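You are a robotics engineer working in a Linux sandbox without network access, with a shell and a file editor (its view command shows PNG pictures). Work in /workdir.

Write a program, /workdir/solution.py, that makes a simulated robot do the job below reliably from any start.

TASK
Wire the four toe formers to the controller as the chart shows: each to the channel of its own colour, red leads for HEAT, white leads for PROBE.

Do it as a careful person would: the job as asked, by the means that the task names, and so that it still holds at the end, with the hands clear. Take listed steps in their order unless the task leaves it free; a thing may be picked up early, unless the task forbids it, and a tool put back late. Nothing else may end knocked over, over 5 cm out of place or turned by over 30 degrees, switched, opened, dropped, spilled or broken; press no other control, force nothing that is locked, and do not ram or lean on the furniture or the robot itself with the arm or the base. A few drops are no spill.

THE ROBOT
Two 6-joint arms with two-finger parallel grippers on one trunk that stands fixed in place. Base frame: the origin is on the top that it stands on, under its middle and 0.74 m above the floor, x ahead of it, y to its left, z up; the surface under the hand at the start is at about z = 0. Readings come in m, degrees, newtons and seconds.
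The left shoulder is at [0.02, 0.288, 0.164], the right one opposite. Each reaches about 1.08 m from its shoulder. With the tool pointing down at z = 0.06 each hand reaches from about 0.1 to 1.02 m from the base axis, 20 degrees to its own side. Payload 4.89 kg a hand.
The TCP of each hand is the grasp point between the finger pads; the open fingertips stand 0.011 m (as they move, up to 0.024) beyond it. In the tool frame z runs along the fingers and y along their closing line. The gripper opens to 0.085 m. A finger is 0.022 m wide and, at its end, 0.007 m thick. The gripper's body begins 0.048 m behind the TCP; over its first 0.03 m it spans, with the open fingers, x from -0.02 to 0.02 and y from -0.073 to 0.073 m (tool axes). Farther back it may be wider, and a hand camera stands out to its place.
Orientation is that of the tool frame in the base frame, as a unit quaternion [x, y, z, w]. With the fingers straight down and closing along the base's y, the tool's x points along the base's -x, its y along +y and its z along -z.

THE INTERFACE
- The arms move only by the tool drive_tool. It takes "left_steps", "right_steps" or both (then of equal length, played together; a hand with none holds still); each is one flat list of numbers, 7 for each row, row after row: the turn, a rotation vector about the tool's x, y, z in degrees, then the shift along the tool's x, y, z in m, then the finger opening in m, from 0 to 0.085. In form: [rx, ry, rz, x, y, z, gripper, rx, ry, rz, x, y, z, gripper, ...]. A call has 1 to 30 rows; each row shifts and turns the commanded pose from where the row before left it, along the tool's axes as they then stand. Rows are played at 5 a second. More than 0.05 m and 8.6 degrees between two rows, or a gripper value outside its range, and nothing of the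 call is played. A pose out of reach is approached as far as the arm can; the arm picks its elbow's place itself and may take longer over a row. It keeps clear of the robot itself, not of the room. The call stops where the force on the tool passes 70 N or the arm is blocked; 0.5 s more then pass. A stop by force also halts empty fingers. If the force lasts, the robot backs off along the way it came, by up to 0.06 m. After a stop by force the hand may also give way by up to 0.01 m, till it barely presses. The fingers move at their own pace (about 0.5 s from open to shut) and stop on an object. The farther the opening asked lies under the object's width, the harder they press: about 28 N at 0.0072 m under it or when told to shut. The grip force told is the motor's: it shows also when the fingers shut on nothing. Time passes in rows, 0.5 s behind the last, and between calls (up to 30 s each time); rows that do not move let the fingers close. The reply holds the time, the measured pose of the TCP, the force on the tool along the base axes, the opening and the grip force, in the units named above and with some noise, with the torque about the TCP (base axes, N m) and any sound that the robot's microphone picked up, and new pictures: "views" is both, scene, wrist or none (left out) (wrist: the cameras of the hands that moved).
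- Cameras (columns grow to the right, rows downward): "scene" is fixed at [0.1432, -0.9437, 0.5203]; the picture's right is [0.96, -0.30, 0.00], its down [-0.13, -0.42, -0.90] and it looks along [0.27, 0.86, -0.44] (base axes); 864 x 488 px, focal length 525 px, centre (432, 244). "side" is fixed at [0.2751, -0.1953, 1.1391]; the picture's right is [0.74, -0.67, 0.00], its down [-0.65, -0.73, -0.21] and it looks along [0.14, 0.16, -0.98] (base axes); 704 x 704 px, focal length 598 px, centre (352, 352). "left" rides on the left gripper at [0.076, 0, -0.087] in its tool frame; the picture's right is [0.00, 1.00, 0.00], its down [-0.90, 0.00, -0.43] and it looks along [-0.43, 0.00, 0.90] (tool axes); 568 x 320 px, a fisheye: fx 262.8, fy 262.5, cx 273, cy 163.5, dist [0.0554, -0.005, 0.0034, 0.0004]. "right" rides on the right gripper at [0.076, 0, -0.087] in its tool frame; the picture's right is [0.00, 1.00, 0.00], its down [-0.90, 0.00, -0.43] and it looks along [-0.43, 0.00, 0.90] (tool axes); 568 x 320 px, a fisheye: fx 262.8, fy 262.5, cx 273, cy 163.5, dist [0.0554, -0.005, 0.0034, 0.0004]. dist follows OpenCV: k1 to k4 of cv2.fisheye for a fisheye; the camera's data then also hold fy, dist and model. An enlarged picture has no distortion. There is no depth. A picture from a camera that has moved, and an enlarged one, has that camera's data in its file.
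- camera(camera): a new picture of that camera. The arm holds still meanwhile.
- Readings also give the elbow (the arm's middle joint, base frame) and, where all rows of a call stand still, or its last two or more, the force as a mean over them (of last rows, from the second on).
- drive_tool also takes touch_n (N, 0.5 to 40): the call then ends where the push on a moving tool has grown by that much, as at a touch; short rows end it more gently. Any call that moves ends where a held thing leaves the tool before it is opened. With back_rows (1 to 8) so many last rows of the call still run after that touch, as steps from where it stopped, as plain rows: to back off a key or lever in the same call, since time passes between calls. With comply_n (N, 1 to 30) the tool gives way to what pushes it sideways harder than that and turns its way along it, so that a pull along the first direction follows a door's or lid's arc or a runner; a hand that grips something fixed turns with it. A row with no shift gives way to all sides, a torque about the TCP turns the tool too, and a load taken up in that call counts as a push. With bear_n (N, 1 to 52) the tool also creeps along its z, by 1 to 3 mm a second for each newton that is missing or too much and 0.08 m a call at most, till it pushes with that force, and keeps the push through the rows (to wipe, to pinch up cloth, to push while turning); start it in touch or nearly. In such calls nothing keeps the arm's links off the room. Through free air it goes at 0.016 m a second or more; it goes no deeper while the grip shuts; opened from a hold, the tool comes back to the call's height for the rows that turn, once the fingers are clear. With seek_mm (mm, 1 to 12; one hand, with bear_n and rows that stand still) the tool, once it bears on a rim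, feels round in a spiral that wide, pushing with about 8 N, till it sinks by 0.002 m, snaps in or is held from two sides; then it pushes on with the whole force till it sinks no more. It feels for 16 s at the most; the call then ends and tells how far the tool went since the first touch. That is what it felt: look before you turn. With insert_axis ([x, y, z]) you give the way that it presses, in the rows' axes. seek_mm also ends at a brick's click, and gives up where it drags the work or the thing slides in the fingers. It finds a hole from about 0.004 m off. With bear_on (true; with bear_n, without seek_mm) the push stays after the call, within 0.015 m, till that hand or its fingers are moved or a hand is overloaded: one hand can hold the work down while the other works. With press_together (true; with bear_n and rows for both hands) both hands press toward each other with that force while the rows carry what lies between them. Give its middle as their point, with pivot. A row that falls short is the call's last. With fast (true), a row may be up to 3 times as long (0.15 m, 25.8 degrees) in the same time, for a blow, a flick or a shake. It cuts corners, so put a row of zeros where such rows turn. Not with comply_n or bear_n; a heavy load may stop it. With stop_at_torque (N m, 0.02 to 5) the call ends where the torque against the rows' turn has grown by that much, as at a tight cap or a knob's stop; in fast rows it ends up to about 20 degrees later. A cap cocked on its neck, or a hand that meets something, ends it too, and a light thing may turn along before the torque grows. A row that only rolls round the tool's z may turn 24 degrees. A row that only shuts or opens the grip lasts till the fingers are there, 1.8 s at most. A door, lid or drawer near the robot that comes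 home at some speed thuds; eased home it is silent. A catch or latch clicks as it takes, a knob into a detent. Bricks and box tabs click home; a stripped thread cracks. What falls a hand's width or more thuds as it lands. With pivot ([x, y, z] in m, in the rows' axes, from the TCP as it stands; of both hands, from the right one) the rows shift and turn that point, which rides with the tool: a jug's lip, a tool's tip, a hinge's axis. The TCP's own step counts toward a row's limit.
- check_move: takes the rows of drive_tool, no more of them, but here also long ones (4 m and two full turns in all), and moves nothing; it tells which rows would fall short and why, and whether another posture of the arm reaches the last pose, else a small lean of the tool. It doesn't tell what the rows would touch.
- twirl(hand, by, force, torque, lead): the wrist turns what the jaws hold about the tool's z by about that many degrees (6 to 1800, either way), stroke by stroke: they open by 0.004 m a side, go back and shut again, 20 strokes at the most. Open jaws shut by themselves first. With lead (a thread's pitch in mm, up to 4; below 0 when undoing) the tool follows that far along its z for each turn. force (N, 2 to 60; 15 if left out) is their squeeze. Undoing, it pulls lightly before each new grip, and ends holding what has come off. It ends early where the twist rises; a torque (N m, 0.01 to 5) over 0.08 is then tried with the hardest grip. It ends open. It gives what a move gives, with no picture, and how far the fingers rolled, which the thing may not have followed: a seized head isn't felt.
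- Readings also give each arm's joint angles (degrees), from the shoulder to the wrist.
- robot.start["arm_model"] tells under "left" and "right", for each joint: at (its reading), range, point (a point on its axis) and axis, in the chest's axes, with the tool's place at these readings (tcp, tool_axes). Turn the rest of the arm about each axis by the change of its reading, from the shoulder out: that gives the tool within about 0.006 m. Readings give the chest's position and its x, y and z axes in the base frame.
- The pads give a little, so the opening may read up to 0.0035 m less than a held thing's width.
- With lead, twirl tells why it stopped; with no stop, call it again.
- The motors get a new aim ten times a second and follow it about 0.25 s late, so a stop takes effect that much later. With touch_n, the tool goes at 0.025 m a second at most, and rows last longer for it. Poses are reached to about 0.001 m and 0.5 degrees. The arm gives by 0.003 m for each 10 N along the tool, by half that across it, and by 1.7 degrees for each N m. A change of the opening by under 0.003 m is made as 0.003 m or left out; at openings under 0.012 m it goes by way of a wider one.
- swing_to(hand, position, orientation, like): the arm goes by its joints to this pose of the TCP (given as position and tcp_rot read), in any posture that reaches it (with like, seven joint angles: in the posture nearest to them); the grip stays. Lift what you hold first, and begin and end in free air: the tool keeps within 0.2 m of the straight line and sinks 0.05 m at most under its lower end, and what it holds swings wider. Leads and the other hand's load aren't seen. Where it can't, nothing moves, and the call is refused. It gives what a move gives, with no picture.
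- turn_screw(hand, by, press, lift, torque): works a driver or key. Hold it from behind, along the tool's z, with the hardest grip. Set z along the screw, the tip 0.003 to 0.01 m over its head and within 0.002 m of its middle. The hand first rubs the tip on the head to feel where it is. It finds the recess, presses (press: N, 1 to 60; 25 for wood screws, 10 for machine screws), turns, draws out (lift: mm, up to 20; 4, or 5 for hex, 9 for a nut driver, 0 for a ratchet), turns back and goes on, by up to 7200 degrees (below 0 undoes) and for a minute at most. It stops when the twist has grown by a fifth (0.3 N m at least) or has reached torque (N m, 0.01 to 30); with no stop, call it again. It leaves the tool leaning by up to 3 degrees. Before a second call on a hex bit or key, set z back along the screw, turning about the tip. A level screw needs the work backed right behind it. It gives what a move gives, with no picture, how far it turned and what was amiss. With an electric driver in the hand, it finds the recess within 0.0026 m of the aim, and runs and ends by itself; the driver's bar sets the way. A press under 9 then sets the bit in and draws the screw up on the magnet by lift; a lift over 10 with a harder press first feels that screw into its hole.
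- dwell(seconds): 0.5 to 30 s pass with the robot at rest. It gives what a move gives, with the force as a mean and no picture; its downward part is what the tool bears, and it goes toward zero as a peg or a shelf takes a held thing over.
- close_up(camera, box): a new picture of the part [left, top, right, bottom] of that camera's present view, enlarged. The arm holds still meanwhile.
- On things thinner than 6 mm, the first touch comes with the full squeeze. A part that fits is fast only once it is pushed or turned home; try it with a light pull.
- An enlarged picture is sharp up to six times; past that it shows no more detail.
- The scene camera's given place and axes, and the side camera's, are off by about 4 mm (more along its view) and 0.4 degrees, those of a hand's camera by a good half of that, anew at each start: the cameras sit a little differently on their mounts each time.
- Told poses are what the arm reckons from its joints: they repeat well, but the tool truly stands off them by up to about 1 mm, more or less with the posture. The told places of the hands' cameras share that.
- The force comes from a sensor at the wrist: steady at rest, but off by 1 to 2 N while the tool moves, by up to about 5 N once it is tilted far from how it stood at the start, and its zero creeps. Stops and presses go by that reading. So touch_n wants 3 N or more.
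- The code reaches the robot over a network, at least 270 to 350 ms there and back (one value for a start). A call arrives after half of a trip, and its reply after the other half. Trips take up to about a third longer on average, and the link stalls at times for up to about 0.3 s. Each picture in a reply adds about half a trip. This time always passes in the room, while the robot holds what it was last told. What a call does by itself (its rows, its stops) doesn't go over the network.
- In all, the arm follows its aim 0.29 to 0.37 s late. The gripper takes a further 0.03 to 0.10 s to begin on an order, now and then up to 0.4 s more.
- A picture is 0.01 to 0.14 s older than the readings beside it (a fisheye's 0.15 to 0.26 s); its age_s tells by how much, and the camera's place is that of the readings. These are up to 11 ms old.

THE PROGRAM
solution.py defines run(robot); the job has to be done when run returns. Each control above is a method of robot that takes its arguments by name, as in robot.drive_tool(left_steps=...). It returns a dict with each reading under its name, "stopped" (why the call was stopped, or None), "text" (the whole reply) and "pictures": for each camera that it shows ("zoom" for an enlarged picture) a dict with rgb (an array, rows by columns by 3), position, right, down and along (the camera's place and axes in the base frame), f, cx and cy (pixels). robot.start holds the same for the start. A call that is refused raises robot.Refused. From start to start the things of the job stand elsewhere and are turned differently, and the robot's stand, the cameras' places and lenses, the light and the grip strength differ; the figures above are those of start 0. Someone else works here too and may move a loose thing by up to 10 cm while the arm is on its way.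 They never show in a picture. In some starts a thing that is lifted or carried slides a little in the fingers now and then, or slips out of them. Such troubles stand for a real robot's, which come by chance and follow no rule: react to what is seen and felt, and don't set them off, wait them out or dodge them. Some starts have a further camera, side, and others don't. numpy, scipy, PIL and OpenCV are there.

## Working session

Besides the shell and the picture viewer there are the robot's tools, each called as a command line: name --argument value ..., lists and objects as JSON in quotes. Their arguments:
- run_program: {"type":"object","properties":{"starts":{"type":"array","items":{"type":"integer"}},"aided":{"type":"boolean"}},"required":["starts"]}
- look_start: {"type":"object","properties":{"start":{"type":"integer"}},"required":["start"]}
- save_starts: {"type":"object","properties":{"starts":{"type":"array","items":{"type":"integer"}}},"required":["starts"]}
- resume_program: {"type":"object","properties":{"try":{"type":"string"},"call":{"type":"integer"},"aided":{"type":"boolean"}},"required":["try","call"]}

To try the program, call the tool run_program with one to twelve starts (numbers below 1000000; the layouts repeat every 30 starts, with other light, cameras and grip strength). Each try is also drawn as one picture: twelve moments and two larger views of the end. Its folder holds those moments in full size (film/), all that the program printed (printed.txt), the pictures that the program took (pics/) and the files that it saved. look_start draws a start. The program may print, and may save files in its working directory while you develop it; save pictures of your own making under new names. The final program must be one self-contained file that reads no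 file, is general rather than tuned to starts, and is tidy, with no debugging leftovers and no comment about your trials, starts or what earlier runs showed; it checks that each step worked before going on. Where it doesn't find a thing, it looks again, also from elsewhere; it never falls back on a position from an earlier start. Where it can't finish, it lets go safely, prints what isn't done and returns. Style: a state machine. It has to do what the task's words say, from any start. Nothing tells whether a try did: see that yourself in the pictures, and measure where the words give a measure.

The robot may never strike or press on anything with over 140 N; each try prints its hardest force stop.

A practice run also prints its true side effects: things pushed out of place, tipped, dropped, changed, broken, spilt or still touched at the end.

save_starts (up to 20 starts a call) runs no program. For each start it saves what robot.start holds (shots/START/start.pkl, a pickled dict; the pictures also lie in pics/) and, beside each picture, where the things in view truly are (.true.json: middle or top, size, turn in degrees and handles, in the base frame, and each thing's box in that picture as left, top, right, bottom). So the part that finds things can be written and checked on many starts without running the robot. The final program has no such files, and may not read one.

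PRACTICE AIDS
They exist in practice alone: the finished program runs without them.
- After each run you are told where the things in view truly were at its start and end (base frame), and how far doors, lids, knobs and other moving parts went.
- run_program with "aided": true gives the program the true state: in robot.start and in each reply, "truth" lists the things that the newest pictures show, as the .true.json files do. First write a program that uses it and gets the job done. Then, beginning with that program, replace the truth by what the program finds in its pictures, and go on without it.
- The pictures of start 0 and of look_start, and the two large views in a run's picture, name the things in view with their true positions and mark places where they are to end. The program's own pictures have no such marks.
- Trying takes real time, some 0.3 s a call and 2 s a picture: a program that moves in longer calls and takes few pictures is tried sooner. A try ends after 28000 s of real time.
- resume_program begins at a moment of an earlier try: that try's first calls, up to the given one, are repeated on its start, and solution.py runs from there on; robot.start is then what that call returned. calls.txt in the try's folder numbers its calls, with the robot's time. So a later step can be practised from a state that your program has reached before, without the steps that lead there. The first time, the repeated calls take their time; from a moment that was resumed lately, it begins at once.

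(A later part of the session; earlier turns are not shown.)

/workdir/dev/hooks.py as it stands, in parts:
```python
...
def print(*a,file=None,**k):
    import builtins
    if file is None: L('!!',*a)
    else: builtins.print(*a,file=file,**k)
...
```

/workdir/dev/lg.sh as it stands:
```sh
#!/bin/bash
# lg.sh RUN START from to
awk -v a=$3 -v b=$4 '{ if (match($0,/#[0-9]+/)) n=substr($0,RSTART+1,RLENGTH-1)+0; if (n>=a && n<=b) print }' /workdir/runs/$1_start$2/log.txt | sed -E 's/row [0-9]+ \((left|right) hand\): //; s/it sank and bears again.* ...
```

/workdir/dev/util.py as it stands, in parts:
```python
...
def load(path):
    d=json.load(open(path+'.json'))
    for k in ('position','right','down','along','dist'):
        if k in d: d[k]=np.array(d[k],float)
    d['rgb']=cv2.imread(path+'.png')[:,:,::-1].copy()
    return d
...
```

View /workdir/v/a.png

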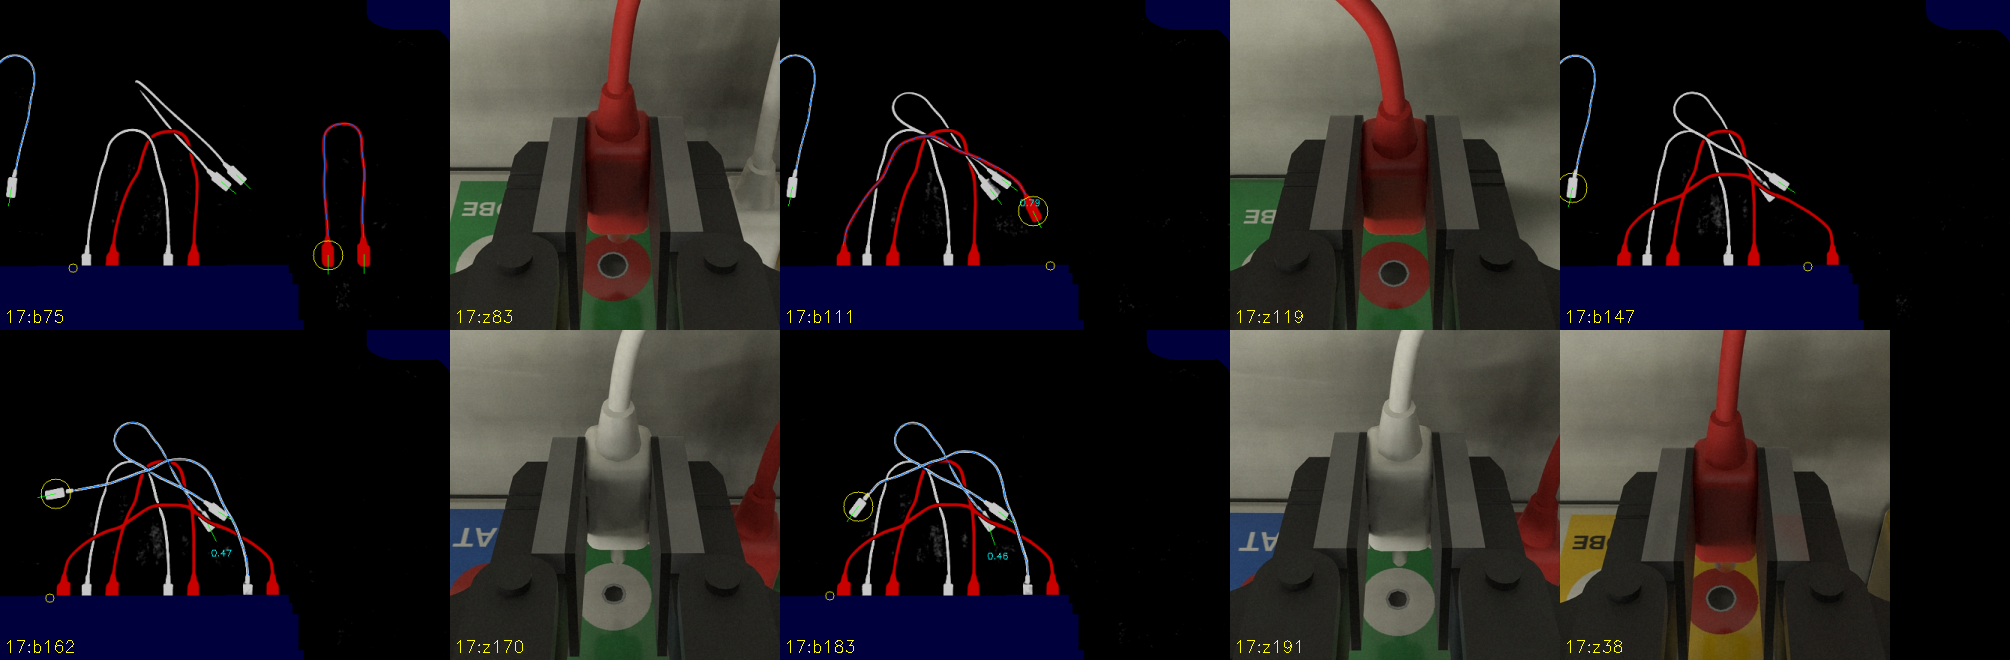

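```bash
cd /workdir; cat > dev/t_trail.py <<'EOF'
import sys,re,glob,pickle,numpy as np
rows=[]
for run in sys.argv[1:]:
  for d in sorted(glob.glob(f'/workdir/runs/{run}_start*')):
    lines=open(d+'/log.txt').read().split('\n'); first=None; n=0
    for l in lines:
        m=re.match(r'SURVEY #(\d+)',l)
        if m: n=int(m.group(1))
        m=re.match(r'  -> (\w+ \w+) (1st|2nd) \[(.*?)\] (-?\d+) (\S+) to \[(.*?)\]',l)
        if l.startswith('!!') or l.startswith('PUT'): first=None
        if not m: continue
        p=np.array(m.group(3).split(),float); s=np.array(m.group(6).split(),float)
        if m.group(2)=='1st': first=(m.group(1),p,int(m.group(4)),s); continue
        if first and first[0]==m.group(1):
            st=pickle.load(open(d+'/state_%03d.pkl'%n,'rb')); a=first[3]
            c=[(np.linalg.norm(x[:2]*1e3-a),y[:2]*1e3) for pr in st['w']['known_pairs'] for x,y in (pr,pr[::-1])]
            e,old=min(c,key=lambda t:t[0])
            if e<40:
                w=np.sign(s[1]-a[1]); f=lambda q:(a[0]-q[0],w*(q[1]-a[1]))
                rows.append((f(old)[1],f(old)[0],*f(first[1])[::-1],w*first[2],*f(p)[::-1],w*int(m.group(4)),d.split('/')[-1],n))
        first=None
print('mate(lat,depth) first(lat,depth,yaw) -> mate(lat,depth,yaw) shift dist')
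for r in sorted(rows): print('%4.0f %4.0f | %4.0f %4.0f %4.0f | %4.0f %4.0f %4.0f |'%r[:8],'%4.0f %4.0f'%(r[5]-r[0],r[6]-r[1]),' %3.0f'%np.hypot(r[5],r[6]),r[8][4:],r[9])
EOF
python3 dev/t_trail.py 010
```

```text
mate(lat,depth) first(lat,depth,yaw) -> mate(lat,depth,yaw) shift dist
-107  -25 | -154  -13  -19 |  -57   42  -53 |   50   67   71 start3 303
-104  300 | -140   90   15 |  -59  276 -158 |   45  -24  282 start3 360
 -31   93 |  -93   90    3 |  -44   47  -54 |  -14  -46   65 start2 332
  31   45 |  -18   67   -3 |   30   45   -9 |   -1    0   54 start9 293
  53   95 |   13   96   -6 |   76   51  175 |   23  -44   91 start9 57
  73   45 |   11   58    9 |   71   47    8 |   -2    1   85 start2 93
  76   85 |   35   60   32 |   81   82   19 |    5   -3  116 start17 27
  79  131 |   34  116   20 |   95  118   57 |   16  -13  152 start2 27
  81   62 |   36   78  -20 |   78   58   15 |   -3   -4   97 start2 380
  85  114 |   37  118   -6 |   95   99   46 |   10  -14  138 start0 27
  91   86 |   46   68   23 |   91   84   35 |   -0   -2  123 start5 30
  96   48 |   55   47   -9 |   95   43   13 |   -1   -4  104 start3 57
 100   63 |   52   61    1 |   98   59   25 |   -2   -3  114 start9 212
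 107   62 |   62   80  -23 |  104   59   20 |   -3   -3  120 start17 325
 112  108 |   65  101    8 |  112  102   48 |   -0   -7  151 start3 169
 142  166 |   91  145   21 |  141  157   74 |   -1  -10  211 start0 184
 144  115 |   96  117   -0 |  138  108   54 |   -6   -7  176 start2 57
 144   93 |   97  104  -14 |  138   87   48 |   -6   -7  163 start17 57
 148  140 |  105  162  -27 |  141  130   62 |   -6  -10  192 start2 410
 151   98 |  103  106   -9 |  143   92   49 |   -8   -6  170 start0 57
 152   79 |  103   78    1 |  145   75   42 |   -6   -4  164 start9 242
 155  156 |  107  157   -0 |  154  147   66 |   -1  -10  212 start3 27
 168   59 |  120   58   -1 |  166   58   22 |   -2   -0  176 start0 154
 169   48 |  121   49    1 |  160   50   39 |  -10    1  167 start5 60
 173   72 |  126   80  -13 |  163   68   42 |  -10   -3  177 start9 27
 175   87 |  136   57   37 |  173   85   50 |   -2   -2  193 start5 156
 183   44 |  136   53  -10 |  172   46   40 |  -11    1  178 start3 199
 219  112 |  170  108    5 |  207  112   44 |  -12   -0  235 start5 186
 222  129 |  169  120   -1 |  203  126   68 |  -19   -3  239 start17 369
 253  131 |  236   99   37 |  257  111   81 |    4  -20  280 start9 145
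 265   73 |  222  103  -30 |  236   90   47 |  -29   18  253 start5 90
 266  134 |  224  110   29 |  237  139   62 |  -29    5  275 start3 87
 274  122 |  226  117    5 |  237  134   58 |  -38   12  272 start0 87
 297  111 |  252   95   21 |  260  126   62 |  -37   14  289 start0 217
 311  118 |  272  134    4 |  237  136   72 |  -74   18  273 start9 175
 338   73 |  292   60   16 |  201  114   44 | -137   41  231 start0 120
 346  -14 |  305   11  -30 |  159  104   36 | -187  118  190 start5 218
 353   74 |  307   57   26 |  187  122   42 | -166   48  224 start5 120
 359   91 |  311   91    0 |  160  145   58 | -198   54  216 start3 120
 361  113 |  314  105   10 |  255  137   79 | -106   24  290 start17 159
 371   64 |  325   78  -16 |  151  134   65 | -220   70  202 start0 247
 374  104 |  326  100    6 |  183  151   60 | -191   47  237 start2 461
 388   18 |  340   17    2 |  259  100   63 | -129   82  278 start17 87
 399  -21 |  357    3  -24 |  196  112   38 | -202  133  226 start9 368
 409   81 |  369   54   37 |  194  138   62 | -215   56  238 start17 399
```

```bash
cd /workdir; dev/lg.sh 010 17 414 470 | grep -v '^   #' | grep -v '^SURVEY\|^CHOOSE\|^INSPECT' | head -30; python3 - <<'EOF'
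import json,glob,collections
fs=sorted(glob.glob('/workdir/shots/*/pics/*.true.json')); print(len(fs))
names=collections.Counter()
for f in fs:
    d=json.load(open(f)); 
    for t in (d if isinstance(d,list) else d.get('things',[])): names[t['name']]+=1
print(names)
import pickle
for s,n in ((17,410),(17,420),(17,440),(5,260),(5,370)):
    f=min(glob.glob(f'/workdir/runs/010_start{s}/state_*'),key=lambda f:abs(int(f[-7:-4])-n)); d=pickle.load(open(f,'rb'))
    print(s,f[-7:-4],[(l['name'],l['setbacks'],[int(x['pushed_home'])+int(x['filled']) for x in l['sockets']]) for l in d['links'] if l['side']==-1])
EOF
python3 dev/sh.py -s 330 -c 4 010:17:b417,c417,b428,b466 010:9:c60,z62 010:2:c93,z95
```

```text
  -> purple PROBE 1st [378.3 161.3] 52 0.51 to [ 468.6 -288. ]
!! purple PROBE: the plug is not where it was seen
  -> purple PROBE 1st [295.5  57.1] -116 0.45 to [ 468.6 -288. ]
  -> purple PROBE 1st [379. 161.] 50 0.52 to [ 468.6 -288. ]
!! purple PROBE: the plug is not where it was seen
  -> purple PROBE 1st [376.6 158.8] 51 0.52 to [ 468.6 -288. ]
!! purple PROBE: the plug is not where it was seen
  -> purple PROBE 1st [376.5 158.6] 51 0.51 to [ 468.6 -288. ]
!! purple PROBE: the plug is not where it was seen
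  -> purple PROBE 1st [349.6 -20.3] -35 0.99 to [ 468.6 -288. ]
  grasp [349.  -23.3] -34 along -2 0.026 12.0
TAKE #457 t983
CARRY #460 t990
!! purple PROBE: the plug slipped out of the fingers
  -> purple PROBE 1st [ 423.1 -112.5] -69 0.82 to [ 468.6 -288. ]
80
Counter({'red heater plug': 480, 'white probe plug': 320, 'red heater lead': 240, 'white probe lead': 240})
17 414 [('purple HEAT', 0, [2, 2]), ('purple PROBE', 0, [0, 0]), ('blue HEAT', 0, [2, 2]), ('blue PROBE', 1, [2, 2])]
17 422 [('purple HEAT', 0, [2, 2]), ('purple PROBE', 1, [0, 0]), ('blue HEAT', 0, [2, 2]), ('blue PROBE', 1, [2, 2])]
17 440 [('purple HEAT', 0, [2, 2]), ('purple PROBE', 3, [0, 0]), ('blue HEAT', 0, [2, 2]), ('blue PROBE', 1, [2, 2])]
5 261 [('purple HEAT', 2, [2, 2]), ('purple PROBE', 0, [2, 2]), ('blue HEAT', 0, [0, 0]), ('blue PROBE', 0, [2, 2])]
5 371 [('purple HEAT', 2, [2, 2]), ('purple PROBE', 0, [2, 2]), ('blue HEAT', 13, [0, 0]), ('blue PROBE', 0, [2, 2])]
```

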